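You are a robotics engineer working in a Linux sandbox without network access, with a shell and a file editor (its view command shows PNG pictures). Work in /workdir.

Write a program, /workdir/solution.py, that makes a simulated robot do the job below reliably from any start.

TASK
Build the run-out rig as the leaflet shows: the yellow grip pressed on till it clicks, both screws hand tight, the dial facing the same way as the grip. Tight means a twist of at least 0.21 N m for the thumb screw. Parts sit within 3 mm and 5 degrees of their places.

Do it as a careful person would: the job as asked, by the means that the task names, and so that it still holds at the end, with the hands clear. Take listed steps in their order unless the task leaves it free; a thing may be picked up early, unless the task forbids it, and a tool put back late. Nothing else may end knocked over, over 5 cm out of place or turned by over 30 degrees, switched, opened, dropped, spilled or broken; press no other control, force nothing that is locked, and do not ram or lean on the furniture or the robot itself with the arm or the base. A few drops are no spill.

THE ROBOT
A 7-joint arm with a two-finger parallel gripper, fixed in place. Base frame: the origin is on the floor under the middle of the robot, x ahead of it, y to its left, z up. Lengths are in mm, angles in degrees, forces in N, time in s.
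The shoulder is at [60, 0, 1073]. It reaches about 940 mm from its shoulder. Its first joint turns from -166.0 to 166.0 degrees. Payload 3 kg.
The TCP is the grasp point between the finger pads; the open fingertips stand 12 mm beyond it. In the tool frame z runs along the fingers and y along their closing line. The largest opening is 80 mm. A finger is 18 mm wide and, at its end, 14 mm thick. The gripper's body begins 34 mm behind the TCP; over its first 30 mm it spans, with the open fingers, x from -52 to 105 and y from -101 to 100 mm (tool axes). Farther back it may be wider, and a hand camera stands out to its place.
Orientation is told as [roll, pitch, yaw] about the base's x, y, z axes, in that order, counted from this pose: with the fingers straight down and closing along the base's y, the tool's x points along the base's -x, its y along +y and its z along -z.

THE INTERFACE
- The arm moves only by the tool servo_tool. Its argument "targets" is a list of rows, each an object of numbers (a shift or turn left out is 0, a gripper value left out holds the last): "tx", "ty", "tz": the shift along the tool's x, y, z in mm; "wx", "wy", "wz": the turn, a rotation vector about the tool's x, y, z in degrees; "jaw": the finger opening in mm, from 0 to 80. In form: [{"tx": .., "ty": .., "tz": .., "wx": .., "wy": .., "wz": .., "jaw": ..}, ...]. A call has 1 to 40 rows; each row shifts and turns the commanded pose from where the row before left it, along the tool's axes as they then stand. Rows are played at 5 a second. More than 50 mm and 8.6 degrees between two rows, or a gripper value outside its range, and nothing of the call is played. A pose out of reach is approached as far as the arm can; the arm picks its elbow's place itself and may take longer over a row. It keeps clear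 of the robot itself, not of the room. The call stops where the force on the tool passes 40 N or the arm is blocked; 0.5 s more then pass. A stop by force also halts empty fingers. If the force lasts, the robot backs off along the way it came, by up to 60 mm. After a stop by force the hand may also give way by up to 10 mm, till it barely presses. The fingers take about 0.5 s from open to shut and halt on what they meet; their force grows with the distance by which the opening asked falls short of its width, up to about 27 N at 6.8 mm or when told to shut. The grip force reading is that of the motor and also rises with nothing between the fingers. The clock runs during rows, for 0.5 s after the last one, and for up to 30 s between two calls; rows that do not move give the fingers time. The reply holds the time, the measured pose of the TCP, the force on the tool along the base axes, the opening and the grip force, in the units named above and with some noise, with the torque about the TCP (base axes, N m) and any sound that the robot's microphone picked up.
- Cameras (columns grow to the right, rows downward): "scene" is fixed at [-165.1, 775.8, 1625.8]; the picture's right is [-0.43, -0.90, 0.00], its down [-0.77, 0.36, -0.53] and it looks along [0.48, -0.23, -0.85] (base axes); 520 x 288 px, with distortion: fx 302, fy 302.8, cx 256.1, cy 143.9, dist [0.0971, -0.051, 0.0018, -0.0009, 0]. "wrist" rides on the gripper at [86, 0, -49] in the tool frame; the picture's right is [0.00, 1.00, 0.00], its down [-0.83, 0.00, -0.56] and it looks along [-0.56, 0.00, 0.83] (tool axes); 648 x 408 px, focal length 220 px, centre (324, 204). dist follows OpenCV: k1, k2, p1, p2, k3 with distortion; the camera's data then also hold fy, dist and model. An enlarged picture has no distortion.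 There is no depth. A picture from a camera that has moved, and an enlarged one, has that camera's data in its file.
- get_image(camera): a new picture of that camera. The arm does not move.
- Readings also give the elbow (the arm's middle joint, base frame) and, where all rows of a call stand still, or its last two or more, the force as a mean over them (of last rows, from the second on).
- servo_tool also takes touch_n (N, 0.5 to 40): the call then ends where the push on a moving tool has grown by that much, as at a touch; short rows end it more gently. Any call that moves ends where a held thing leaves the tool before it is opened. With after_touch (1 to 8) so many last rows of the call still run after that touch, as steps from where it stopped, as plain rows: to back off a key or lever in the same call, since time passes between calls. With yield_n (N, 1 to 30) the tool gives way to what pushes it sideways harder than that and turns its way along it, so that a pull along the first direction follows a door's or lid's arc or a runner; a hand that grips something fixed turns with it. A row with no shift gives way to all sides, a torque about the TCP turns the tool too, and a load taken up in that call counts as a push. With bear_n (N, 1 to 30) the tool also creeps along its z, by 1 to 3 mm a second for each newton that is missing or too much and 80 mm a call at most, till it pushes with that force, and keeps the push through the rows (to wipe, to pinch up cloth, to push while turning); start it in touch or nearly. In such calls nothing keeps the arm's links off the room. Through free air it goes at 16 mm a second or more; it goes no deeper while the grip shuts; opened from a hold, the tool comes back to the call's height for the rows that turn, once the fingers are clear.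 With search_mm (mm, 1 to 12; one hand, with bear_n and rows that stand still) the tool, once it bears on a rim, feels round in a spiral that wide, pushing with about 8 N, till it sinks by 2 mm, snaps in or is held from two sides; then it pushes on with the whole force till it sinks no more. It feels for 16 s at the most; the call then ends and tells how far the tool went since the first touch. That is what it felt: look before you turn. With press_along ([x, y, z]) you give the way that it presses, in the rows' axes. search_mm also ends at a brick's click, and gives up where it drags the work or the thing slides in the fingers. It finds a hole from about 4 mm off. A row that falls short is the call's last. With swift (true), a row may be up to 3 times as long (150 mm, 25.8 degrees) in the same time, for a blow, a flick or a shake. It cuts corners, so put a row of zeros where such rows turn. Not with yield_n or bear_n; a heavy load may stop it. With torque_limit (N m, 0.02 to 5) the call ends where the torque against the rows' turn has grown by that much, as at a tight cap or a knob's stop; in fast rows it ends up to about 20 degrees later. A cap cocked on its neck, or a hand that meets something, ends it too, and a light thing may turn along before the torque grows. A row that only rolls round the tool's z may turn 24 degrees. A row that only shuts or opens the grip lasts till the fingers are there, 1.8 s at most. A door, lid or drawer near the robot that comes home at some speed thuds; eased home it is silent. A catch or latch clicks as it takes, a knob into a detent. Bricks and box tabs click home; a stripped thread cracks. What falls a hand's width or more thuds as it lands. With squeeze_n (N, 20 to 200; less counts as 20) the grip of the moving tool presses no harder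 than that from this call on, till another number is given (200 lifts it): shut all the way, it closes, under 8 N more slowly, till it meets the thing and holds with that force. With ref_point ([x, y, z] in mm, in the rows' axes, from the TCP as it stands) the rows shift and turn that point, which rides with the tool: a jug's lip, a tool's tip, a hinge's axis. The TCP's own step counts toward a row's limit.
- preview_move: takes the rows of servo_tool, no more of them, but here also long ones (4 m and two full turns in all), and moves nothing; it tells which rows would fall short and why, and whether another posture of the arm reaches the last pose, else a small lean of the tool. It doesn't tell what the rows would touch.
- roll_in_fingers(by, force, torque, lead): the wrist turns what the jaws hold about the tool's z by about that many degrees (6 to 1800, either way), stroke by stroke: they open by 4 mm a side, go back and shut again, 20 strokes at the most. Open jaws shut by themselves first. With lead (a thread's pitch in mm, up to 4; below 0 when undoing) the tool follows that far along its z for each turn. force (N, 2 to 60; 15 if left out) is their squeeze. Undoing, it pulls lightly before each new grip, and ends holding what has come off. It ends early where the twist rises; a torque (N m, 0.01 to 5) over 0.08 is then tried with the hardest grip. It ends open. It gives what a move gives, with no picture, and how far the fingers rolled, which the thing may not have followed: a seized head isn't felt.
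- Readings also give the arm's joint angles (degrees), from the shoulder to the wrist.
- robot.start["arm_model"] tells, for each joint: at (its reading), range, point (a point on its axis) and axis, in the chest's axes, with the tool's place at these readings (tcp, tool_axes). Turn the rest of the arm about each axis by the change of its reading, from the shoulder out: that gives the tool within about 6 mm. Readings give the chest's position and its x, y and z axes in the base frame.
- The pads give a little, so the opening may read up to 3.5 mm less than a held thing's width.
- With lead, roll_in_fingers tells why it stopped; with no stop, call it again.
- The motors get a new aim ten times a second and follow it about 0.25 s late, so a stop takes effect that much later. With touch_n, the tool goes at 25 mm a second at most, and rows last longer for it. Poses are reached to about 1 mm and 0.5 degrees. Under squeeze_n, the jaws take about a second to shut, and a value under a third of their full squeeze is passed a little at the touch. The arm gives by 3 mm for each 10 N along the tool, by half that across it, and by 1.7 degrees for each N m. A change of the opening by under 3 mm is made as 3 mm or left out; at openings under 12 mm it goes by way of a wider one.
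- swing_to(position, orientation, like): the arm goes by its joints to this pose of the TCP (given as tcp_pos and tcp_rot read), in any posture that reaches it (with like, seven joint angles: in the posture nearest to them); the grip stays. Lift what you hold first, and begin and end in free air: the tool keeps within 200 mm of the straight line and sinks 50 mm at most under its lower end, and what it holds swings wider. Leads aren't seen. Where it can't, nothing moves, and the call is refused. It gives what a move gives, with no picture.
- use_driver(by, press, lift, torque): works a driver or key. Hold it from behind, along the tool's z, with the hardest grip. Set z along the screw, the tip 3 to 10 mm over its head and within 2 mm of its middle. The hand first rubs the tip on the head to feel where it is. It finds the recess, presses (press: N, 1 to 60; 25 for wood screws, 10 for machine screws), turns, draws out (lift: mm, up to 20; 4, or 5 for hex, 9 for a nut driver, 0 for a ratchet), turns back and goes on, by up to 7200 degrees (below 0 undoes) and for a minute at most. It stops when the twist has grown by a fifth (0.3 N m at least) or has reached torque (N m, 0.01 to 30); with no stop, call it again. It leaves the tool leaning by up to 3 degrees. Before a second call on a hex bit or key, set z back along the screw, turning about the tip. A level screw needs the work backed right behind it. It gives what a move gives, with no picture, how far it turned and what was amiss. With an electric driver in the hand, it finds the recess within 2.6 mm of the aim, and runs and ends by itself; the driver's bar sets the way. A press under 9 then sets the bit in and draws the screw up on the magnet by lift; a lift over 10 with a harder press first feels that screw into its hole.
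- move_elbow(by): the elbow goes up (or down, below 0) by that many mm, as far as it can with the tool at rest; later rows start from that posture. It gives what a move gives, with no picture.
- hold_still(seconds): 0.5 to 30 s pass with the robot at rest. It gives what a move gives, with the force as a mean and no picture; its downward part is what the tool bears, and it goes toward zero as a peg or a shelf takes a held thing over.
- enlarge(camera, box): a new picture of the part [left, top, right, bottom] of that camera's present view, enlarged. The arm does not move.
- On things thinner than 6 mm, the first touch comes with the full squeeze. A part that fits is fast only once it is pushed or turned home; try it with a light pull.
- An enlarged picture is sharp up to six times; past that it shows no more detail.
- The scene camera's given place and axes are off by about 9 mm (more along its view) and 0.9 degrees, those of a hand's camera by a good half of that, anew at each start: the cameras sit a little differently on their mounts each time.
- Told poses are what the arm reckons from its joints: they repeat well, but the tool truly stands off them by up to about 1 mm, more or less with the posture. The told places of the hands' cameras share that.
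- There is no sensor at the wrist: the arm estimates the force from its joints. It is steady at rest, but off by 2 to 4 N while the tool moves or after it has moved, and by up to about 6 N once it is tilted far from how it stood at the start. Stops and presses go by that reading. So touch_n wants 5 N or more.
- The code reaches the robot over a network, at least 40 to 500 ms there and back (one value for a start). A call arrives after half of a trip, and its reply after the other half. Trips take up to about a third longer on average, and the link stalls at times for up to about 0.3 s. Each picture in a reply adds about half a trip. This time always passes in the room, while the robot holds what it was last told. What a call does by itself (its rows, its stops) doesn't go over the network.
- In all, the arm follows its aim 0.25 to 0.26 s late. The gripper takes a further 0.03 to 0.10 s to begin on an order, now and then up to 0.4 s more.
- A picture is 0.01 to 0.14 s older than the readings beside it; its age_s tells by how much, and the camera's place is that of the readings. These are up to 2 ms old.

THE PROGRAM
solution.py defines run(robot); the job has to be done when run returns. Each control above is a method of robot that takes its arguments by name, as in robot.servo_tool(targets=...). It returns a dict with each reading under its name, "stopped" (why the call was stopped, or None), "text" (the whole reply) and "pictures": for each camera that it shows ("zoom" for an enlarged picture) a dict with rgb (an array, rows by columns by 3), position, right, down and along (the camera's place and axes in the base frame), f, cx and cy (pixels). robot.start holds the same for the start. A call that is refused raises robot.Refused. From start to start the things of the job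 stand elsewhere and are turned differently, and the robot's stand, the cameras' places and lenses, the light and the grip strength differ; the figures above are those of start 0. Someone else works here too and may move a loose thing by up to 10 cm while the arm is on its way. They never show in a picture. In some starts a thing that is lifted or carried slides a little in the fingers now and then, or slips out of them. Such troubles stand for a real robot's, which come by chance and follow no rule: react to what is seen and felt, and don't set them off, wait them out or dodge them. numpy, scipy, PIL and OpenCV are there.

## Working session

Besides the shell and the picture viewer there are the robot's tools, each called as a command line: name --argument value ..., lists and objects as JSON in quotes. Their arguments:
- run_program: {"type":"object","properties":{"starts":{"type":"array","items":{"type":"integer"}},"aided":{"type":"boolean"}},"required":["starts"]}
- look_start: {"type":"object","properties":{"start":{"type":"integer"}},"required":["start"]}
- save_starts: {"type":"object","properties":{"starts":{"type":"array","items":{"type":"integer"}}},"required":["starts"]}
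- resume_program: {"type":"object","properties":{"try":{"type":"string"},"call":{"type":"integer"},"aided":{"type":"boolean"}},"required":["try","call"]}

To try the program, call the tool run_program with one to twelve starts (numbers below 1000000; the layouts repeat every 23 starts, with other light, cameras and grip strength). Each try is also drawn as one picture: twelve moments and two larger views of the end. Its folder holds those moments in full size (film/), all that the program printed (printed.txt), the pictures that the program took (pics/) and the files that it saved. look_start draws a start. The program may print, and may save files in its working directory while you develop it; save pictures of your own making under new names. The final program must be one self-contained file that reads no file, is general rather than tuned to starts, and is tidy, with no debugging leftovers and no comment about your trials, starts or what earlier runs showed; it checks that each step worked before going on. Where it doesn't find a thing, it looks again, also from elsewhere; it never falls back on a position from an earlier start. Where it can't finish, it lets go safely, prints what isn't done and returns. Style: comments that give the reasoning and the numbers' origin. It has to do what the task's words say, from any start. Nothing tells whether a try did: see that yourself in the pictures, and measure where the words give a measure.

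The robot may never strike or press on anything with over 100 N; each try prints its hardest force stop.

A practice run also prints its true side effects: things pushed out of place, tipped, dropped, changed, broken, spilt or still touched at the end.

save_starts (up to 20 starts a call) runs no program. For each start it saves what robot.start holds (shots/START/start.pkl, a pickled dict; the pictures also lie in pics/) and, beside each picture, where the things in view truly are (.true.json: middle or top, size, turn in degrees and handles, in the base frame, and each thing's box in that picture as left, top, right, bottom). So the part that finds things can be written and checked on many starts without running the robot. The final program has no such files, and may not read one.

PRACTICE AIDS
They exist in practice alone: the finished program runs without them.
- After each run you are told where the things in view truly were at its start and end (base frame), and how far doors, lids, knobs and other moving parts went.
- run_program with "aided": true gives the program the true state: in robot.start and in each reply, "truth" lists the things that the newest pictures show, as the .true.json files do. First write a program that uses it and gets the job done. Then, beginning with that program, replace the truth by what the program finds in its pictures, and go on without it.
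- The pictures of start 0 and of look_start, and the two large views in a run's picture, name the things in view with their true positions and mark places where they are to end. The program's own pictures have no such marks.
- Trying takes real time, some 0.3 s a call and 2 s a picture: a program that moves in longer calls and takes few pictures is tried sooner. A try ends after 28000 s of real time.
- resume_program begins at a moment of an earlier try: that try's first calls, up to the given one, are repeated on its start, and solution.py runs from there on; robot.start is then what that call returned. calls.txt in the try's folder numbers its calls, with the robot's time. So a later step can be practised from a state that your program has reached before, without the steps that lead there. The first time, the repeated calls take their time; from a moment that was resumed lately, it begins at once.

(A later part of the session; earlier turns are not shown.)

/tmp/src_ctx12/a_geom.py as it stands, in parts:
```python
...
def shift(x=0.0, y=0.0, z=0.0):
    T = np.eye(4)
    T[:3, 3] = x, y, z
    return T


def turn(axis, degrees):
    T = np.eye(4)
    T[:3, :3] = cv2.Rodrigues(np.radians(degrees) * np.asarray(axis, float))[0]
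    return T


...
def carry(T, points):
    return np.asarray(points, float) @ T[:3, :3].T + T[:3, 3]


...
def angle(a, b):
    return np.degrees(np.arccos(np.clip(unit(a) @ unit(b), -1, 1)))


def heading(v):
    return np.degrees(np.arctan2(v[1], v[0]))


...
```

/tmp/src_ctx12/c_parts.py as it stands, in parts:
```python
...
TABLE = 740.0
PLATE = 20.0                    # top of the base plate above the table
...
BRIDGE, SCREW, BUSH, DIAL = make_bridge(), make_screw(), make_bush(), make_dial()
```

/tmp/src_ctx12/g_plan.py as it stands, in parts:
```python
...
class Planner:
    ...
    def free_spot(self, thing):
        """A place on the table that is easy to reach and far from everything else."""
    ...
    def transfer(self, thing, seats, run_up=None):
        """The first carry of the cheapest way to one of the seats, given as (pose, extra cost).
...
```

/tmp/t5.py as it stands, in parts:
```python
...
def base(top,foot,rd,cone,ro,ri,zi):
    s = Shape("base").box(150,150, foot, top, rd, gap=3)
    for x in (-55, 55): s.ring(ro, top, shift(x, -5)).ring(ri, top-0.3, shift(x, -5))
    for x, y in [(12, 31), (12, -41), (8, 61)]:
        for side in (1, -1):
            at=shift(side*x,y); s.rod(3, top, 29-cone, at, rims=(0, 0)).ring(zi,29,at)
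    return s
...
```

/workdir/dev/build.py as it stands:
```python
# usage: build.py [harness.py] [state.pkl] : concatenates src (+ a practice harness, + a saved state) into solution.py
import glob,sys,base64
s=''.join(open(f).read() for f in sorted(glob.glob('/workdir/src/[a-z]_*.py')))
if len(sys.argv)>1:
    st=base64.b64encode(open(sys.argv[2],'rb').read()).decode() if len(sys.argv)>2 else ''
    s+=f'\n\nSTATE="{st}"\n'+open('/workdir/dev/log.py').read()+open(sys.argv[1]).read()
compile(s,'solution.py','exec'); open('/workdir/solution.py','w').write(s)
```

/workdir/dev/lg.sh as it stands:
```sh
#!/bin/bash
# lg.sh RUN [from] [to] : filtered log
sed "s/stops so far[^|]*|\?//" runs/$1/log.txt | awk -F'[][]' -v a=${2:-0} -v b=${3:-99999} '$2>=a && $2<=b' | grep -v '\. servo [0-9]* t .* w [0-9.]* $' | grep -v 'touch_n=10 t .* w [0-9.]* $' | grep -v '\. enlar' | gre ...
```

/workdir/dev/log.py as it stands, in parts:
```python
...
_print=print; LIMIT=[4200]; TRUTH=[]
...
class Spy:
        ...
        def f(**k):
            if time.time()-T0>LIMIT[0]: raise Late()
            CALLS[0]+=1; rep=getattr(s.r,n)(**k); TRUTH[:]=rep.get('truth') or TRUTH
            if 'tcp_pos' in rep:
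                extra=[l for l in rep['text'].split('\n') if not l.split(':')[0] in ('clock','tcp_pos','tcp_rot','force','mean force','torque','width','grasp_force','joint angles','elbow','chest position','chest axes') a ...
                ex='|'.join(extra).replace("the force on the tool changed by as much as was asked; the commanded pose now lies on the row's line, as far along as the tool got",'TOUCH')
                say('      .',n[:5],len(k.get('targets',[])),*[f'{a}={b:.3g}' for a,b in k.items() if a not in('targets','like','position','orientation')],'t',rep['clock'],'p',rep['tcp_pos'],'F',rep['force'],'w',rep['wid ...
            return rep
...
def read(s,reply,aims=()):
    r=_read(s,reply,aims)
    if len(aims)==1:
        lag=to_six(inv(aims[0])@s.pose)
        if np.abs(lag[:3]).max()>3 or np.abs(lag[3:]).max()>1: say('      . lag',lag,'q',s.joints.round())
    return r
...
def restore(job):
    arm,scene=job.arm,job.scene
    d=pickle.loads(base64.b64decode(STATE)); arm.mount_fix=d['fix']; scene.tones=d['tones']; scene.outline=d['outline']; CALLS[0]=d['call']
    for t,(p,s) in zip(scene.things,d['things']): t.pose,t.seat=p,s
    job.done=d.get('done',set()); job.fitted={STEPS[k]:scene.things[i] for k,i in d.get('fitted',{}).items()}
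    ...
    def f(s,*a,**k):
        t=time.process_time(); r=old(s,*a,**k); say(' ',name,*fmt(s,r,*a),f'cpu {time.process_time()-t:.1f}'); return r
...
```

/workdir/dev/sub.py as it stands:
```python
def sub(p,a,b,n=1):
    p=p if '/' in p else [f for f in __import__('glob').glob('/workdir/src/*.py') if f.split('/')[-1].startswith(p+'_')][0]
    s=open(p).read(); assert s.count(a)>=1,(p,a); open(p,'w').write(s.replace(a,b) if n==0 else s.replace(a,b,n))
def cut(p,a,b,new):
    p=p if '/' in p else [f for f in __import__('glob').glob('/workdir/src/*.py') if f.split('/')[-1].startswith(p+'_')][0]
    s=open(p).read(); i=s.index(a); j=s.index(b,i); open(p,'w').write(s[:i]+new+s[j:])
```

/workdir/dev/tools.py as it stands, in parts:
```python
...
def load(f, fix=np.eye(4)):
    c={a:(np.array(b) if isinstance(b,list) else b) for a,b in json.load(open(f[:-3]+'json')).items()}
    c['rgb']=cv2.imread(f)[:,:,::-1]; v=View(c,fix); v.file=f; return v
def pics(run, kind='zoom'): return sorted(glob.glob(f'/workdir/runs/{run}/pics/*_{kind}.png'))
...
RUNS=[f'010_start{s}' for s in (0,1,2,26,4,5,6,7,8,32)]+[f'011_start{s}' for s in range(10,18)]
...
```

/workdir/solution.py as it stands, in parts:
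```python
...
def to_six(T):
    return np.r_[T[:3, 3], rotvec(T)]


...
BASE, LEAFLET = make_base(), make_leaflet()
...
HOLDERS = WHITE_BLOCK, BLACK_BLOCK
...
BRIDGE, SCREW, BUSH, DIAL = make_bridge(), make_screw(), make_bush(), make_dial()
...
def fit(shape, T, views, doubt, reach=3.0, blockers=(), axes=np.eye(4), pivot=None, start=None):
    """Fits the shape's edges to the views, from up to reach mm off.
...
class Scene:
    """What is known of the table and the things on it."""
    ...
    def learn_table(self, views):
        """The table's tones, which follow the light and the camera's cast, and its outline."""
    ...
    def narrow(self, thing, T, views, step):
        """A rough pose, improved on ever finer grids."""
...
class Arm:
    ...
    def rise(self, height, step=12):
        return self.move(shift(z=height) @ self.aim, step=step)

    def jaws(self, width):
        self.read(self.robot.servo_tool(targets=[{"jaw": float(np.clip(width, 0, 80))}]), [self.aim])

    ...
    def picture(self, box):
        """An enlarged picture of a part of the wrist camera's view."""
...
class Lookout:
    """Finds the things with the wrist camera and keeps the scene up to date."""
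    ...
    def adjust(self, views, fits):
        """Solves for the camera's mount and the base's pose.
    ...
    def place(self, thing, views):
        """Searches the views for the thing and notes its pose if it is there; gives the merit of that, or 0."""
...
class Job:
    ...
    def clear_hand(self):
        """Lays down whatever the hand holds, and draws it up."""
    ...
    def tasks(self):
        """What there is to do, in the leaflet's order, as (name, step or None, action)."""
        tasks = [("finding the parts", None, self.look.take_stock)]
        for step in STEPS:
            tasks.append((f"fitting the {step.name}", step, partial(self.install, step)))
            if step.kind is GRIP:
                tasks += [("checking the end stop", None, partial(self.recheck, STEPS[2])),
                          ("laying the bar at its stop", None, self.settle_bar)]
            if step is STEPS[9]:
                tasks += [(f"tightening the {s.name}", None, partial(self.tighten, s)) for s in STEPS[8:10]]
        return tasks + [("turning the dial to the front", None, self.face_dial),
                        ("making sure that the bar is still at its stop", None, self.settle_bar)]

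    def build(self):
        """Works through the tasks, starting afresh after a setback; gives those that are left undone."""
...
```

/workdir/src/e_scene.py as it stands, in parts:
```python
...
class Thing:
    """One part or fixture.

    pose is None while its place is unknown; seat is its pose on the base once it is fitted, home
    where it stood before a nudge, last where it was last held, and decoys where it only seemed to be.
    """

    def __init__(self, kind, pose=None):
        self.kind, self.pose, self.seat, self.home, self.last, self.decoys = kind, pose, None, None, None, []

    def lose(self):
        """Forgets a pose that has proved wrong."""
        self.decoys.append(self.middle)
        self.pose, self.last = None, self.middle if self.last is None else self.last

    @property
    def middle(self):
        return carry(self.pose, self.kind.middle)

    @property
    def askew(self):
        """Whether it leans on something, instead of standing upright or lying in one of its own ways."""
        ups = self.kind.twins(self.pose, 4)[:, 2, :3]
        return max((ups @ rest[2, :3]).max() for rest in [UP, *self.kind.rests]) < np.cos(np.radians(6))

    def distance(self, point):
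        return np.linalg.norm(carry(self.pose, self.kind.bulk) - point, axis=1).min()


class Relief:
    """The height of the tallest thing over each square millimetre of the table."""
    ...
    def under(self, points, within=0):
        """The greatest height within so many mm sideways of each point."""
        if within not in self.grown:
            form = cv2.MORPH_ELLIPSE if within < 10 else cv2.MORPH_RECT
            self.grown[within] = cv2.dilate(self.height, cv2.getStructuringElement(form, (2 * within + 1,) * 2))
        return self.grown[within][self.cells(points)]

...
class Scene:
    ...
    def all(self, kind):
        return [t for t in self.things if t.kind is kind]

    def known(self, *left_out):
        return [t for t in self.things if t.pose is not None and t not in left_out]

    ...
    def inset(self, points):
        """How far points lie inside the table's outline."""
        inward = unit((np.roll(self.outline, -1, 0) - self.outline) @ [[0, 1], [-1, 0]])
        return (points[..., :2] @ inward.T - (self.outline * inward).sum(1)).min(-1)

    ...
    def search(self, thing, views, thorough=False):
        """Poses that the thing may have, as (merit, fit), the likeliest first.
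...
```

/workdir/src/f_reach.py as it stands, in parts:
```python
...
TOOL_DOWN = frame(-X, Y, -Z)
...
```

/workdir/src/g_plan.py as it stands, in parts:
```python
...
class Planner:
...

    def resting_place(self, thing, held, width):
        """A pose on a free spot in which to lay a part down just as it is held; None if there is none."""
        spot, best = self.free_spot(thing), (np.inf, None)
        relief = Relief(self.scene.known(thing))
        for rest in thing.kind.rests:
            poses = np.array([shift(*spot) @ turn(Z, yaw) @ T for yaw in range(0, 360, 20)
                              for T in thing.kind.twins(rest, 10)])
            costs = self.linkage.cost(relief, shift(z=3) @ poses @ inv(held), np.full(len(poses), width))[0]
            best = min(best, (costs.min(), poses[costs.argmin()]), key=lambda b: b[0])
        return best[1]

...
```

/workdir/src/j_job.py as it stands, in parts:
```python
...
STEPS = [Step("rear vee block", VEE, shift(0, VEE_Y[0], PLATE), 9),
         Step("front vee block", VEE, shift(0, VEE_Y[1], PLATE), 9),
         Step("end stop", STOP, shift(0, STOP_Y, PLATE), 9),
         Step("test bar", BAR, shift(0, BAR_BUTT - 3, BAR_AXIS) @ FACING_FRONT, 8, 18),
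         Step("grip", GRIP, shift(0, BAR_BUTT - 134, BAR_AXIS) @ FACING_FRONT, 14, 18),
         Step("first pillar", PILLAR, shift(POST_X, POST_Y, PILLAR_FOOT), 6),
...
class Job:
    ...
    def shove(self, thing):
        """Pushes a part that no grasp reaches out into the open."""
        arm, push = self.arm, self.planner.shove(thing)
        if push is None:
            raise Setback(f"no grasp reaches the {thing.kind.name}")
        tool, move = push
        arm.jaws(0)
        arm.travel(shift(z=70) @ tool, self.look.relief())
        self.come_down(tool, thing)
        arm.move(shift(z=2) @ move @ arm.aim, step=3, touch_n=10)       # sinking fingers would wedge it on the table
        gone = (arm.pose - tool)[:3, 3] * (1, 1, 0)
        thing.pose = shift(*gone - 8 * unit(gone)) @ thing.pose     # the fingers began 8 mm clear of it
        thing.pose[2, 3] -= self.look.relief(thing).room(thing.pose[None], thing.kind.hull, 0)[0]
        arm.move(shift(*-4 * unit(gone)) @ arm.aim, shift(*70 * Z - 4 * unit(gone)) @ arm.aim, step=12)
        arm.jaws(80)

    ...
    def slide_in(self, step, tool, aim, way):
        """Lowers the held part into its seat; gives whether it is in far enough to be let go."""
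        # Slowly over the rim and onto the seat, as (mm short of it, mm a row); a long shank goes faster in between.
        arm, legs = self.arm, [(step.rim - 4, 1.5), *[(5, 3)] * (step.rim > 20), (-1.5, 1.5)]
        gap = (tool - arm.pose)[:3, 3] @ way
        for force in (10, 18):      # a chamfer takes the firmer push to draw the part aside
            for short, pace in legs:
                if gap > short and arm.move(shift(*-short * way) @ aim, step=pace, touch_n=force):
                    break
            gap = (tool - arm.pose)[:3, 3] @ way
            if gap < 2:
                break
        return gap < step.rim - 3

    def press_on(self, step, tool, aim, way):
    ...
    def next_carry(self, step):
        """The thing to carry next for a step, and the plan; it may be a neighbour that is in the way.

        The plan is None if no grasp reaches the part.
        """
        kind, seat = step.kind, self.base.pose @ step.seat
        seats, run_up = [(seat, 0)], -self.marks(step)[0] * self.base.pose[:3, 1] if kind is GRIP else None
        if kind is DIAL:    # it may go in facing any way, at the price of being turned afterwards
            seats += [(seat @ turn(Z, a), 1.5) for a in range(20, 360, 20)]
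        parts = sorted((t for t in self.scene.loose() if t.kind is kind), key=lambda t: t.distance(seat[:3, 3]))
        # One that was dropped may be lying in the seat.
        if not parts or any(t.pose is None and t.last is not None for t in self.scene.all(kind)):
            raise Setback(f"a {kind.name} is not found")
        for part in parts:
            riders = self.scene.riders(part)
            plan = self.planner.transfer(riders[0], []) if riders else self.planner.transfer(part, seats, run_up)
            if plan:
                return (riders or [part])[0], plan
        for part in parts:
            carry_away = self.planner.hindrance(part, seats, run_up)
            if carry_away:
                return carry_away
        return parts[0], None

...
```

View /workdir/pics/m.png

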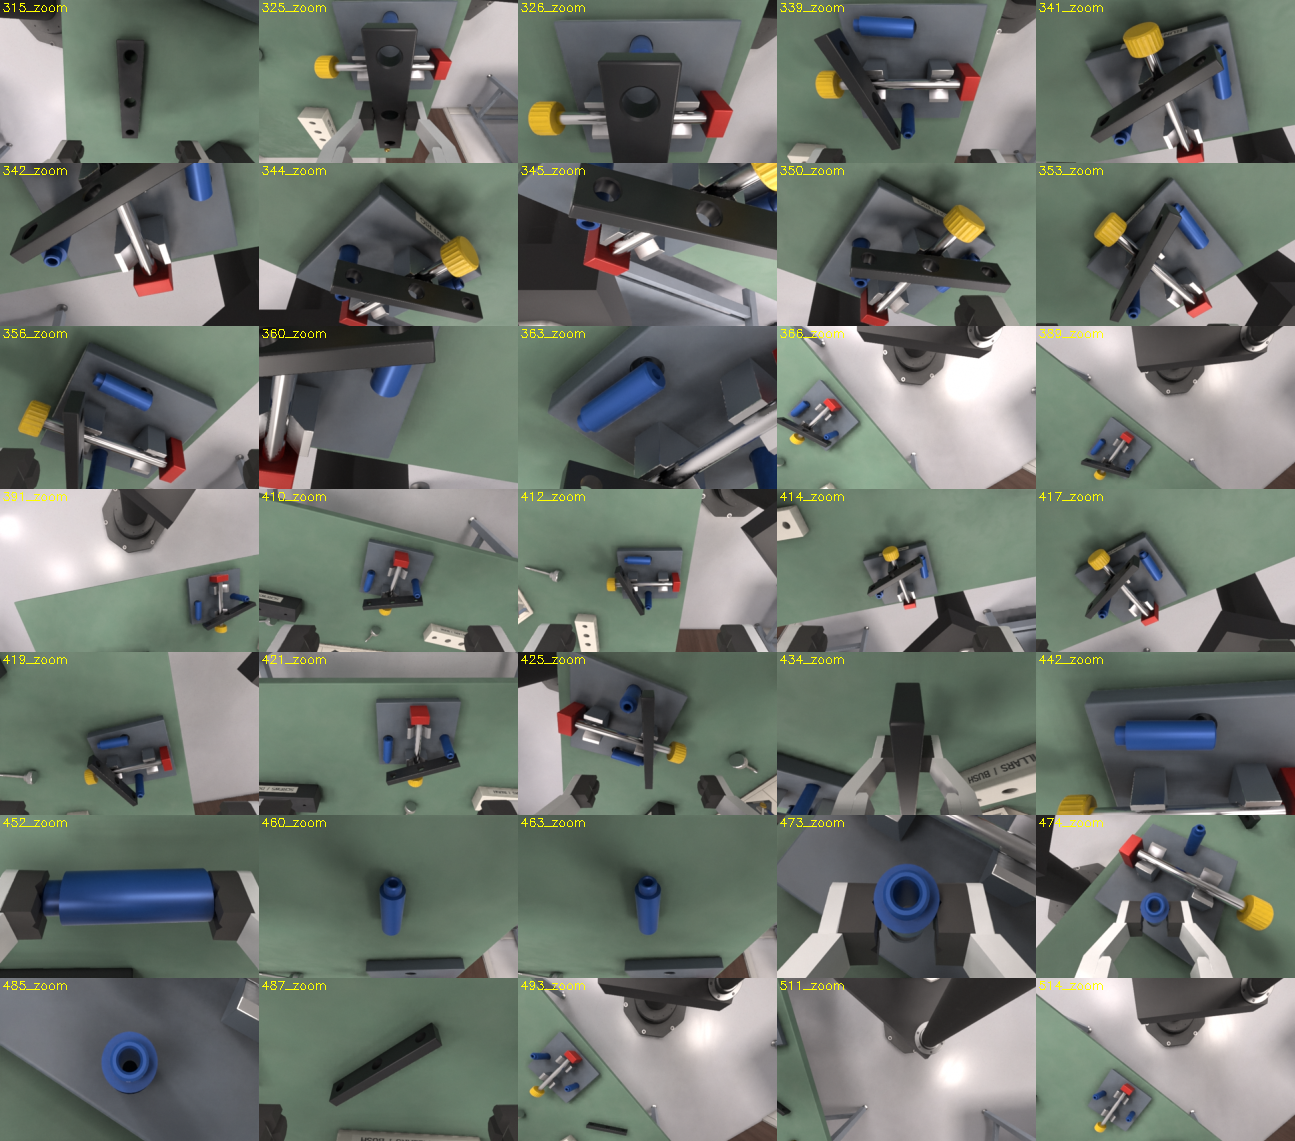

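```bash
cd /workdir; cp -r src /tmp/src_v3; python3 - <<'E'
import glob
calls=[l.split() for l in open('runs/045_start64/calls.txt')]
en=[c for c in calls if c[-1]=='enlarge']; pics=sorted(glob.glob('runs/045_start64/pics/*_zoom.png'))
m={int(p.split('/')[-1][:3]):c[:2] for p,c in zip(pics,en)}
print({k:m[k] for k in (276,288,315,325,326,339,434,485,487)})
a,b=int(m[326][0]),int(m[339][0]); print([c[1] for c in calls[a-1:b]])
exec(open('dev/sub.py').read())
sub('e','''    def distance(self, point):''','''    @property
    def upended(self):
        """Whether it is the bridge on its edge or a screw on its head: no change of grasp turns these."""
        return (self.kind is BRIDGE and abs(self.pose[2, 2]) < 0.7) or (self.kind is SCREW and self.pose[2, 2] < -0.9)

    def distance(self, point):''')
sub('g','''    def resting_place(self''','''    def topple(self, thing):
        """Like shove, a push that tips over an upended part if it stands on the table with room to fall."""
        relief, others = self.relief(thing, thing.pose), Relief(self.scene.known(thing))
        hull, best = carry(thing.pose, thing.kind.hull), (np.inf, None)
        # Pushed at two thirds of its height, it tips before it slides, and has fallen within as long a way.
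        level = 2 / 3 * np.ptp(hull[:, 2])
        for bearing, yaw in itertools.product(heading(thing.pose[:3, 0]) + np.array([90, -90]), (0, 180)):
            way = carry(turn(Z, bearing), X)
            tool = shift(*(*thing.middle[:2], TABLE + level + 12) - 24 * way) @ turn(Z, bearing + yaw) @ TOOL_DOWN
            move = shift(*(15 + level) * way)
            cost = (self.linkage.cost(relief, tool[None], np.zeros(1))[0]
                    + self.linkage.cost(others, (move @ tool)[None], np.zeros(1))[0])[0]
            landing = np.vstack([hull + s * level * way for s in (0, 1, 2)])
            if others.under(landing, 3).max() < TABLE + 1 and self.scene.inset(landing).min() > 20:
                best = min(best, (cost, (tool, move)), key=lambda b: b[0])
        return best[1]

    def resting_place(self''')
sub('j','''        """Pushes a part that no grasp reaches out into the open."""
        arm, push = self.arm, self.planner.shove(thing)
''','''        """Pushes a part that no grasp reaches out into the open, or tips over one that is upended."""
        arm, push = self.arm, (thing.upended and self.planner.topple(thing)) or self.planner.shove(thing)
''')
sub('j','''        for part in parts:
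            carry_away = self.planner.hindrance''','''        for part in parts:
            if part.upended:    # it is tipped over where it stands, or else on a free spot
                return part, None if self.planner.topple(part) else self.planner.transfer(part, [])
            carry_away = self.planner.hindrance''')
E
cat > /tmp/top.py <<'E'
exec(open('/workdir/dev/tools.py').read())
class R: start=pickle.load(open('/workdir/shots/0/start.pkl','rb')); Refused=Exception
def tilt(T): return round(angle(T[:3,2],-Z))
rng=np.random.default_rng(1)
for a in sys.argv[1:]:
    run=RUNS[int(a)]; job=Job(R); sc=job.scene
    d=pickle.load(open(f'/workdir/dev/scenes/scene_{run}.pkl','rb')); sc.tones,sc.outline,fix=d[-3:]
    for t,(n,p) in zip(sc.things,d): t.pose=p
    B=sc.base.pose
    for step in STEPS[:10]:
        th=[t for t in sc.all(step.kind) if t.seat is None][0]
        if step in (STEPS[7],STEPS[9]):
          for where in ('spot','rig'):
            at=shift(*job.planner.free_spot(th))@turn(Z,rng.uniform(0,360)) if where=='spot' else B@(shift(0,-41,PLATE+33) if step.kind is BRIDGE else shift(45,50,PLATE))
            th.pose=at@step.kind.rests[1]; o=f'{run[9:]} {step.name} {where}:'
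            for k in range(4):
                t2,tr=job.next_carry(step)
                if tr is None:
                    p=job.planner.topple(t2); o+=' TOPPLE '+(str((p[0][:3,3]-t2.middle).round(0))+str(p[1][:3,3].round(0)) if p else 'none'); break
                o+=f' {tilt(t2.pose@tr.grasp)}>{tilt(tr.goal@tr.grasp)}({tr.cost:.1f})'; t2.pose=tr.goal
                if tr.final: break
            print(o,flush=True)
        th.pose=B@step.seat; th.seat=step.seat
E
export OMP_NUM_THREADS=1; (timeout 100 python3 /tmp/top.py 0 5 11 & timeout 100 python3 /tmp/top.py 2 14 16; wait); cat dev/h5.py; sed -n 70,140p dev/log.py | cut -c1-220
```

```text
{276: ['242', '449.4'], 288: ['254', '468.6'], 315: ['279', '517.1'], 325: ['288', '534.3'], 326: ['289', '534.8'], 339: ['302', '550.8'], 434: ['389', '779.7'], 485: ['438', '862.8'], 487: ['440', '875.5']}
['534.8', '536.6', '537.5', '538.5', '539.4', '540.3', '542.0', '543.3', '544.6', '545.9', '547.6', '549.5', '550.6', '550.8']
0 bridge spot: TOPPLE [  2. -24.  16.][-2. 32.  0.]
2 bridge spot: TOPPLE [-2. 24. 16.][  2. -32.   0.]
0 bridge rig: 0>0(0.5) TOPPLE [ -7. -23.  16.][10. 31.  0.]
2 bridge rig: 0>0(0.6) TOPPLE [23. -6. 16.][-31.   8.   0.]
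0 second screw spot: 72>26(12.8) 37>45(1.5)
2 second screw spot: 72>26(11.7) 37>45(1.4)
0 second screw rig: 72>26(9.7) 37>45(1.5)
2 second screw rig: 72>26(9.2) 37>45(1.4)
5 bridge spot: TOPPLE [-19.  15.  16.][ 25. -20.   0.]
14 bridge spot: TOPPLE [-19.  15.  16.][ 25. -20.   0.]
5 bridge rig: 0>0(0.5) TOPPLE [-18. -16.  16.][24. 22.  0.]
14 bridge rig: 0>0(0.6) TOPPLE [ 20. -13.  16.][-27.  17.   0.]
5 second screw spot: 72>26(11.7) 37>45(1.4)
14 second screw spot: 72>26(11.6) 37>45(1.4)
5 second screw rig: 54>44(8.5) 37>45(1.4)
11 bridge spot: TOPPLE [-22.  -9.  16.][30. 12.  0.]
14 second screw rig: 54>54(18.9) 72>26(11.6) 37>45(1.4)
16 bridge spot: TOPPLE [-22.  -9.  16.][30. 12.  0.]
11 bridge rig: 0>0(0.5) TOPPLE [ -3. -24.  16.][ 3. 32.  0.]
16 bridge rig: 0>0(0.5) TOPPLE [-21. -11.  16.][29. 15.  0.]
11 second screw spot: 72>26(12.6) 37>45(1.4)
16 second screw spot: 72>26(12.7) 37>45(1.4)
11 second screw rig: 72>26(10.6) 37>45(1.4)
16 second screw rig: 72>26(10.5) 37>45(1.4)
Lookout.place=place
_hunt=Lookout.hunt
def hunt(s,thing,reach):
    cu=s.arm.close_up; got=[]; t=time.process_time()
    def close_up(*a): v=cu(*a); got.append((CALLS[0],v)); return v
    s.arm.close_up=close_up
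    try: _hunt(s,thing,reach)
    finally: del s.arm.close_up
    if 'truth' in s.arm.robot.start: s.arm.robot.get_image(camera='wrist')
    c=CALLS[0]; T=thing.pose if thing.pose is not None else shift(*thing.last)
    for n,v in got: CALLS[0]=n; show(v,[(thing.kind,T)],'hunt '+('lost' if thing.pose is None else ''),s.scene.blockers(thing))
    CALLS[0]=c; f=s.scene.rate(thing,[T],[v for n,v in got])[0]
    say('  hunt',thing.kind.name,'last',thing.last,'LOST' if thing.pose is None else (thing.middle,T[2,:3],thing.askew,f'{f[0]:.2f} {f[1].proof:.2f}'),f'cpu {time.process_time()-t:.0f}',[(t['centre'],t['tilt']) for t in 
Lookout.hunt=hunt
def trace(cls,name,fmt):
    old=getattr(cls,name)
    def f(s,*a,**k):
        t=time.process_time(); r=old(s,*a,**k); say(' ',name,*fmt(s,r,*a),f'cpu {time.process_time()-t:.1f}'); return r
    setattr(cls,name,f)
trace(Job,'next_carry',lambda s,r,step:(step.name,'NO PLAN') if r[1] is None else (step.name,r[0].kind.name,f'cost {r[1].cost:.1f} final {r[1].final} w {r[1].width} rel {r[1].release} tilts {angle((r[0].pose@r[1].grasp)[
trace(Job,'grip',lambda s,r,thing,tool,width,gap:(f'w {s.arm.width} of {width} gap {gap}',to_six(inv(tool)@s.arm.pose)))
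trace(Arm,'home_in',lambda s,r,goal,way,marks,tip=(0,0,0):('miss',carry(s.pose,tip)-carry(goal,tip)+marks[-1]*way,'q',s.joints.round()))
trace(Job,'shove',lambda s,r,t:(t.kind.name,t.middle))
for n in('slide_in','press_on'): trace(Job,n,lambda s,r,step,tool,aim,way:(r,f'gap {(tool-s.arm.pose)[:3,3]@way:.1f}',(s.arm.pose-tool)[:3,3]))
trace(Lookout,'calibrate',lambda s,r:(to_six(s.arm.mount_fix),))
_sb=Setback.__init__
def sb(s,*a): _sb(s,*a); say('SETBACK',*a)
Setback.__init__=sb

import traceback
_tasks=Job.tasks; SKIP=[]
def tasks(s):
    def wrap(i,name,act):
        def f():
            say('=====',name)
            try: act()
            except Setback: raise
            except Exception: say('CRASH',traceback.format_exc()); raise
            if name.split()[0]!='fitting': s.done.add(name)
            save(f't{i:02d}',s)
        return f
    return [(n,st,wrap(i,n,a)) for i,(n,st,a) in enumerate(_tasks(s)) if not any(k in n for k in SKIP)]
Job.tasks=tasks
_run0=run
def run(robot):
    try: _run0(robot)
    except Late: print('OUT OF TIME')
_run=run
```

```bash
cd /workdir; export OMP_NUM_THREADS=1; python3 - <<'E'
exec(open('dev/sub.py').read())
sub('e','''        """Whether it is the bridge on its edge or a screw on its head: no change of grasp turns these."""
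        return (self.kind is BRIDGE and abs(self.pose[2, 2]) < 0.7) or (self.kind is SCREW and self.pose[2, 2] < -0.9)
''','''        """Whether it is the bridge on its edge, which no change of grasp can turn flat."""
        return self.kind is BRIDGE and abs(self.pose[2, 2]) < 0.7
''')
E
cat > /tmp/fix.py <<'E'
exec(open('/workdir/dev/tools.py').read())
V=[load(f) for f in pics('045_start64')[:13]]; S,C=V[:8],V[8:]
sc=Scene(); sc.learn_table(S)
class A: pass
look=Lookout(A,sc); look.views=S; sc.base.pose=shift(257,450,TABLE)@turn(Z,136)
fits=[max((fit(BASE,sc.narrow(sc.base,shift(z=dz)@sc.base.pose,[v],10),[v],[5,5,8,.6,.6,2],4) for dz in (0,-7,7)),key=lambda f:f.support) for v in C]
print([round(f.support,2) for f in fits]); look.adjust(C,fits); print(to_six(A.mount_fix),sc.base.pose)
sc.learn_table(S)
for t in sc.things:
    if t.kind in (LEAFLET,*HOLDERS,DIAL,BUSH,SCREW): look.place(t,S); print(t.kind.name,t.pose is not None and t.middle)
fitted={}
for k,step in enumerate(STEPS[:7]):
    t=[t for t in sc.all(step.kind) if t.seat is None][0]; t.seat=step.seat; t.pose=sc.base.pose@step.seat; fitted[k]=sc.things.index(t)
pickle.dump(dict(fix=A.mount_fix,tones=sc.tones,outline=sc.outline,things=[(t.pose,t.seat) for t in sc.things],call=298,fitted=fitted,done={"finding the parts","checking the end stop","laying the bar at its stop"}),open('/tmp/s64.pkl','wb'))
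E
python3 /tmp/fix.py; cat > dev/h9.py <<'E'
SKIP+=['screw','bush','dial','making sure']
def run(robot):
    job=Job(robot); restore(job); arm=job.arm; job.scene.height_doubt=.5
    def tell(tag):
        r=robot.get_image(camera='wrist'); robot.get_image(camera='scene')
        _print(tag,'tcp',arm.pose[:3,3],'F',arm.force,'w',arm.width,[(t['name'][:12],t['centre'],t.get('tilt')) for t in r.get('truth',[]) if 'bridge' in t['name']])
    tell('held'); arm.picture([174,100,474,290])
    arm.jaws(44); tell('open')
    arm.rise(70); arm.jaws(80); tell('up')
    (b,)=job.scene.all(BRIDGE); b.last=carry(job.base.pose@STEPS[7].seat,BRIDGE.middle); job.upset=True
    _print('left',job.build()); job.clear_hand()
E
python3 dev/build.py dev/h9.py /tmp/s64.pkl
```

```text
[np.float64(0.77), np.float64(0.73), np.float64(0.75), np.float64(0.75), np.float64(0.8)]
[ 1.04  1.45  2.36 -0.37 -0.04 -0.13] [[ -0.72  -0.69   0.   257.33]
 [  0.69  -0.72   0.   449.97]
 [  0.     0.     1.   740.33]
 [  0.     0.     0.     1.  ]]
leaflet [622.94 737.18 872.91]
white block [217.66 778.96 756.79]
black block [618.71 347.13 761.29]
dial [792.   255.53 749.75]
bush [-10.76 737.81 751.5 ]
thumb screw [453.93 635.91 749.29]
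thumb screw [700.55 405.99 749.29]
```

resume_program --try "045_start64" --call 298 --aided true

```text
start 64: the program ran to its end; ended at 623 s after 66 calls; force stops 0; side effects: none; picture: runs/046_start64/film.png
truly, at the start (base frame, mm): rig base middle [257.0, 450.0, 754.0], turned 136.0 degrees; vee block middle [497.0, 582.0, 756.0], turned -46.0 degrees; vee block middle [117.0, 705.0, 756.0], turned -38.0 degrees; end stop middle [118.0, 619.0, 759.0], turned 114.0 degrees; test bar middle [169.0, 838.0, 818.0], turned -51.0 degrees; bridge pillar middle [203.0, 633.0, 769.0], turned -139.0 degrees; bridge pillar middle [281.0, 607.0, 769.0], turned -180.0 degrees; gauge bridge middle [397.0, 270.0, 746.0], turned -22.0 degrees; dial gauge middle [789.0, 256.0, 750.0], turned 5.0 degrees; turning grip middle [477.0, 491.0, 749.0], turned -156.0 degrees; thumb screw middle [453.0, 636.0, 749.0], turned 41.0 degrees; thumb screw middle [699.0, 406.0, 749.0], turned 17.0 degrees
truly, at the end (base frame, mm): rig base middle [257.0, 450.0, 754.0], turned 136.0 degrees; vee block middle [285.0, 479.0, 776.0], turned 136.0 degrees; vee block middle [235.0, 427.0, 776.0], turned 136.0 degrees; end stop middle [214.0, 406.0, 779.0], turned 136.0 degrees; test bar middle [272.0, 465.0, 786.0], turned -44.0 degrees; bridge pillar middle [313.0, 434.0, 769.0], turned -39.0 degrees; bridge pillar middle [220.0, 491.0, 783.0], turned 79.0 degrees; gauge bridge middle [278.0, 468.0, 799.0], turned 125.0 degrees; brass bush middle [-11.0, 738.0, 751.0], turned 88.0 degrees; dial gauge middle [789.0, 256.0, 750.0], turned 5.0 degrees; turning grip middle [320.0, 515.0, 786.0], turned -44.0 degrees; thumb screw middle [453.0, 636.0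, 749.0], turned 41.0 degrees; thumb screw middle [699.0, 406.0, 749.0], turned 17.0 degrees; pillar block middle [216.0, 780.0, 755.0], turned -51.0 degrees; leaflet middle [620.0, 738.0, 873.0], turned -43.0 degrees
held tcp [261.1 455.  823.7] F [-0.1 -2.9 11.3] w 25.4 [('bridge pilla', [300.0, 415.0, 783.0], 0), ('bridge pilla', [220.0, 492.0, 783.0], 0), ('gauge bridge', [261.0, 454.0, 816.0], 3)]
open tcp [261.1 454.9 823.8] F [ 0.3 -1.5  0.2] w 44.6 [('bridge pilla', [304.0, 418.0, 784.0], 11), ('bridge pilla', [220.0, 491.0, 784.0], 1), ('gauge bridge', [268.0, 459.0, 815.0], 12)]
up tcp [259.4 454.3 888. ] F [ 0.  -1.3 -0.3] w 80.0 [('bridge pilla', [313.0, 434.0, 769.0], 90), ('bridge pilla', [220.0, 491.0, 783.0], 0), ('gauge bridge', [278.0, 468.0, 799.0], 2)]
Setback in fitting the bridge: 'scene'.
Setback in fitting the second pillar: 'scene'.
Setback in fitting the second pillar: 'scene'.
Setback in fitting the second pillar: 'scene'.
Setback in fitting the second pillar: 'scene'.
Setback in fitting the second pillar: 'scene'.
Setback in fitting the second pillar: 'scene'.
Setback in fitting the second pillar: 'scene'.
Setback in fitting the second pillar: 'scene'.
left ['fitting the second pillar', 'fitting the bridge']
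```

```bash
cd /workdir; python3 - <<'E'
import glob,re,collections
D=collections.defaultdict(list)
for f in sorted(glob.glob('runs/0[2-4]*/log.txt')):
    name=None
    for l in open(f):
        m=re.search(r'===== fitting the (.*)',l)
        if m: name=m[1].split()[-1]
        m=re.search(r'slide_in (True|False) gap (\S+)',l)
        if m: D[name].append((float(m[2]),f.split('/')[1]))
for k,v in D.items():
    g=sorted(x for x,_ in v); print(k,len(g),'min',g[0],'p50',g[len(g)//2],'top',[(x,r[:3]+r[9:]) for x,r in sorted(v) if x>1.2])
E
sed -n 1,3p /dev/null
```

```text
block 105 min -0.9 p50 -0.0 top [(8.4, '0229')]
stop 56 min -0.7 p50 0.0 top [(6.6, '031121'), (6.9, '02614'), (6.9, '029121')]
bar 54 min -1.3 p50 0.2 top [(1.3, '03787'), (1.9, '02533'), (6.6, '02446'), (7.2, '02446'), (10.8, '0227'), (15.6, '0227'), (18.0, '0227'), (20.2, '0227'), (21.1, '0227'), (21.2, '0227'), (22.3, '0227')]
pillar 82 min -1.3 p50 0.0 top [(2.3, '029132'), (3.8, '029132'), (4.5, '02446'), (4.5, '02718'), (6.1, '02446'), (6.1, '03578')]
bridge 40 min -1.5 p50 -0.0 top [(2.3, '03688'), (6.8, '031117'), (6.9, '02720'), (7.0, '031117')]
screw 72 min -0.8 p50 -0.2 top [(1.3, '03369'), (2.0, '02446')]
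bush 36 min -0.7 p50 0.4 top [(1.5, '02431'), (1.5, '02721'), (8.4, '02720')]
dial 35 min -1.0 p50 0.1 top [(4.5, '02446')]
```

```bash
cd /workdir; python3 - <<'E'
exec(open('dev/sub.py').read())
sub('j','''        return gap < step.rim - 3
''','''        # With one end still on top of a pillar, the bridge's middle is only half as high as that.
        return gap < (step.rim / 2 - 1 if step.kind is BRIDGE else step.rim - 3)
''')
E
sed -n 437,441p runs/045_start64/calls.txt; cat > dev/h9.py <<'E'
SKIP+=['screw','bush','dial','making sure']
def run(robot):
    robot.start.setdefault('pictures',{})['scene']=robot.get_image(camera='scene')['pictures']['scene']
    job=Job(robot); restore(job); arm=job.arm; job.scene.height_doubt=.5
    (b,)=job.scene.all(BRIDGE); b.pose=shift(122,636,TABLE)@turn(Z,174)@BRIDGE.rests[1]; b.last=b.middle
    _print('left',job.build()); job.clear_hand()
E
python3 dev/build.py dev/h9.py /tmp/s64.pkl
```

```text
437 862.6 s servo_tool
438 862.8 s enlarge
439 875.3 s servo_tool
440 875.5 s enlarge
441 889.1 s servo_tool
```

resume_program --try "045_start64" --call 439 --aided false

```text
start 64: the program ran to its end; ended at 3162 s after 1108 calls; force stops 0; side effects: none; picture: runs/047_start64/film.png
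truly, at the start (base frame, mm): rig base middle [257.0, 450.0, 754.0], turned 136.0 degrees; vee block middle [497.0, 582.0, 756.0], turned -46.0 degrees; vee block middle [117.0, 705.0, 756.0], turned -38.0 degrees; end stop middle [118.0, 619.0, 759.0], turned 114.0 degrees; test bar middle [169.0, 838.0, 818.0], turned -51.0 degrees; bridge pillar middle [203.0, 633.0, 769.0], turned -139.0 degrees; bridge pillar middle [281.0, 607.0, 769.0], turned -180.0 degrees; gauge bridge middle [397.0, 270.0, 746.0], turned -22.0 degrees; dial gauge middle [789.0, 256.0, 750.0], turned 5.0 degrees; turning grip middle [477.0, 491.0, 749.0], turned -156.0 degrees; thumb screw middle [453.0, 636.0, 749.0], turned 41.0 degrees; thumb screw middle [699.0, 406.0, 749.0], turned 17.0 degrees
truly, at the end (base frame, mm): rig base middle [257.0, 450.0, 754.0], turned 136.0 degrees; vee block middle [285.0, 479.0, 776.0], turned 136.0 degrees; vee block middle [235.0, 427.0, 776.0], turned 136.0 degrees; end stop middle [214.0, 406.0, 779.0], turned 136.0 degrees; test bar middle [274.0, 468.0, 786.0], turned -44.0 degrees; bridge pillar middle [300.0, 415.0, 783.0], turned -29.0 degrees; bridge pillar middle [220.0, 491.0, 783.0], turned 80.0 degrees; gauge bridge middle [134.0, 685.0, 753.0], turned 167.0 degrees; brass bush middle [-11.0, 738.0, 751.0], turned 88.0 degrees; dial gauge middle [789.0, 256.0, 750.0], turned 5.0 degrees; turning grip middle [322.0, 518.0, 786.0], turned -44.0 degrees; thumb screw middle [453.0, 636.0, 749.0], turned 41.0 degrees; thumb screw middle [699.0, 406.0, 749.0], turned 17.0 degrees; pillar block middle [216.0, 780.0, 755.0], turned -51.0 degrees
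Setback in fitting the bridge: no way was found to carry the bridge.
Setback in fitting the bridge: no way was found to carry the bridge.
Setback in fitting the bridge: no way was found to carry the bridge.
Setback in fitting the bridge: no way was found to carry the bridge.
Setback in fitting the bridge: no way was found to carry the bridge.
Setback in fitting the bridge: no way was found to carry the bridge.
Setback in fitting the bridge: no way was found to carry the bridge.
Setback in fitting the bridge: no way was found to carry the bridge.
left ['fitting the bridge']
```

```bash
cd /workdir; cp /tmp/final_v3.py solution.py; grep -c "next_carry" runs/047_start64/log.txt; grep -c "NO PLAN" runs/047_start64/log.txt;  grep -c " shove" runs/047_start64/log.txt; bash dev/lg.sh 047_start64 0 345 | grep -v home_in | head -40
cat > /tmp/t2.py <<'E'
exec(open('/workdir/dev/tools.py').read())
class R: start=pickle.load(open('/workdir/shots/0/start.pkl','rb')); Refused=Exception
job=Job(R); sc=job.scene; d=pickle.load(open('/tmp/s64.pkl','rb')); sc.tones,sc.outline=d['tones'],d['outline']
for t,(p,s) in zip(sc.things,d['things']): t.pose,t.seat=p,s
(b,)=sc.all(BRIDGE)
for x,y,a in ((122,636,174),(134,685,167)):
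    b.pose=shift(x,y,TABLE)@turn(Z,a)@BRIDGE.rests[1]; print(job.planner.topple(b) is not None, job.planner.free_spot(b))
    hull=carry(b.pose,BRIDGE.hull); others=Relief(sc.known(b))
    for s in (90,-90):
        way=carry(turn(Z,a+s),X); L=np.vstack([hull+k*17.3*way for k in (0,1,2)]); tool=shift(*(*b.middle[:2],TABLE+29.3)-24*way)@turn(Z,a+s)@TOOL_DOWN
        print(s,others.under(L,3).max(),sc.inset(L).min(),job.planner.linkage.cost(job.planner.relief(b,b.pose),np.array([tool,tool@turn(Z,180)]),np.zeros(2))[0])
E
OMP_NUM_THREADS=1 python3 /tmp/t2.py
```

```text
80
80
72
[298] ===== fitting the bridge
[298] next_carry bridge NO PLAN
[300] confirm bridge merit 1.22 pf 0.80 n 349 [0.4 0.4 0. ] [0.1 1. 0. ]
[300] next_carry bridge NO PLAN
[306] . servo 5 touch_n=8 t 892.6 p [120.6, 613.0, 769.9] F [-0.5, 0.8, 2.0] w 0.0 
[309] shove bridge [124.4 661. 753. ]
[311] confirm bridge merit 0.97 pf 0.57 n 349 [-1.2 -6.6 -0. ] [-0.1 -1. -0. ]
[313] confirm bridge merit 1.35 pf 0.80 n 335 [-1. -6.5 -0. ] [-0.1 -1. -0. ]
[313] next_carry bridge NO PLAN
[320] . servo 5 touch_n=8 t 928.6 p [121.0, 630.5, 769.0] F [-1.6, 0.2, 0.4] w 0.0 
[323] shove bridge [125.5 677.8 753. ]
[325] confirm bridge merit 1.15 pf 0.78 n 349 [ 0.9 -1.9 0. ] [-0.1 -1. -0. ]
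[325] next_carry bridge NO PLAN
[331] . servo 5 touch_n=8 t 952.8 p [123.6, 652.0, 769.3] F [-0.9, 0.0, 1.0] w 0.0 
[334] shove bridge [129.4 699.8 753. ]
[336] confirm bridge merit 0.99 pf 0.58 n 337 [ 0. -1.7 -0. ] [0.1 1. 0. ]
[338] confirm bridge merit 1.32 pf 0.77 n 336 [ 0. -1.9 0. ] [-0.1 -1. -0. ]
[340] confirm bridge merit 1.01 pf 0.59 n 349 [ 0.9 -2.1 0. ] [-0.1 -1. -0. ]
[340] next_carry bridge NO PLAN
True [125. 625. 740.]
90 740.0 60.86705536036203 [0. 0.]
-90 740.0 87.75630562677316 [0. 0.]
True [125. 625. 740.]
90 740.0 108.08002122110781 [0. 0.]
-90 740.0 137.42248534812006 [0. 0.]
```

```bash
cd /workdir && cp -r src /tmp/src_topple_dropped && cp /tmp/src_v3/* src/ && grep -n "step.rim - 3" src/* && diff <(cat /tmp/src_topple_dropped/*) <(cat src/*) | grep -n -i -B1 -A3 "half as high"; ls src; cat dev/sub.py; nproc; free -g | head -2
```

```text
src/j_job.py:269:        return gap < step.rim - 3
31-2059,2060c2037
32:<         # With one end still on top of a pillar, the bridge's middle is only half as high as that.
33-<         return gap < (step.rim / 2 - 1 if step.kind is BRIDGE else step.rim - 3)
34----
35->         return gap < step.rim - 3
a_geom.py
b_shape.py
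c_parts.py
d_view.py
e_scene.py
f_reach.py
g_plan.py
h_arm.py
i_find.py
j_job.py
def sub(p,a,b,n=1):
    p=p if '/' in p else [f for f in __import__('glob').glob('/workdir/src/*.py') if f.split('/')[-1].startswith(p+'_')][0]
    s=open(p).read(); assert s.count(a)>=1,(p,a); open(p,'w').write(s.replace(a,b) if n==0 else s.replace(a,b,n))
def cut(p,a,b,new):
    p=p if '/' in p else [f for f in __import__('glob').glob('/workdir/src/*.py') if f.split('/')[-1].startswith(p+'_')][0]
    s=open(p).read(); i=s.index(a); j=s.index(b,i); open(p,'w').write(s[:i]+new+s[j:])
2
               total        used        free      shared  buff/cache   available
Mem:               3           0           3           0           0           3
```

```bash
cd /workdir && n=$(grep -n "def slide_in" solution.py | cut -d: -f1) && sed -n "${n},$((n+45))p" solution.py; grep -n "slide_in" solution.py
```

```text
    def slide_in(self, step, tool, aim, way):
        """Lowers the held part into its seat; gives whether it is in far enough to be let go."""
        # Slowly over the rim and onto the seat, as (mm short of it, mm a row); a long shank goes faster in between.
        arm, legs = self.arm, [(step.rim - 4, 1.5), *[(5, 3)] * (step.rim > 20), (-1.5, 1.5)]
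        gap = (tool - arm.pose)[:3, 3] @ way
        for force in (10, 18):      # a chamfer takes the firmer push to draw the part aside
            for short, pace in legs:
                if gap > short and arm.move(shift(*-short * way) @ aim, step=pace, touch_n=force):
                    break
            gap = (tool - arm.pose)[:3, 3] @ way
            if gap < 2:
                break
        return gap < step.rim - 3

    def press_on(self, step, tool, aim, way):
        """Presses the grip onto the bar till it clicks; gives whether it did.

        That takes about 12 N, at which the end stop leans back on its pins by 5 mm. From about
        17 N on it rides up off them, so the push grows by a millimetre at a time.
        """
        arm, idle, clicked = self.arm, self.arm.force, False
        for ahead in [*range(-17, 0, 3), *range(0, 20)]:
            arm.move(shift(*ahead * way) @ aim, step=1.5, rest=1)
            past, push = (arm.pose - tool)[:3, 3] @ way, (idle - arm.force) @ way
            clicked = any(word in str(arm.reply.get("heard")) for word in ("snap", "click"))
            if clicked or past > 7 or (push > 7 and past < -5):
                break
        if past > 7 and not clicked:
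            arm.move(shift(*-self.marks(step)[0] * way) @ aim, step=5)
            raise Setback("the grip does not click")
        # Drawing back to the seat lets the stop stand upright again, with the bar just clear of it.
        for _ in range(4 if clicked else 0):
            past = (arm.pose - tool)[:3, 3] @ way + 0.3
            if past < 0.5:
                break
            ahead -= max(past, ahead - 3)
            arm.move(shift(*ahead * way) @ aim, step=1.5, rest=1)
        return clicked

    def fit_in(self, step, plan, seat):
        """Carries the held part to its seat and puts it in; gives the seat's pose as it appears there."""
        arm, load, relief = self.arm, self.arm.load, self.look.relief()
        way = self.base.pose[:3, 1] if step.kind is GRIP else -Z
        planned, marks = plan.goal @ inv(load.pose), self.marks(step)
        arm.travel(shift(*(18 * Z - marks[0] * way)) @ planned, relief)
        views = [self.measure_load()]
2025:    def slide_in(self, step, tool, aim, way):
2084:            if (self.press_on if step.kind is GRIP else self.slide_in)(step, tool, aim, way):
```

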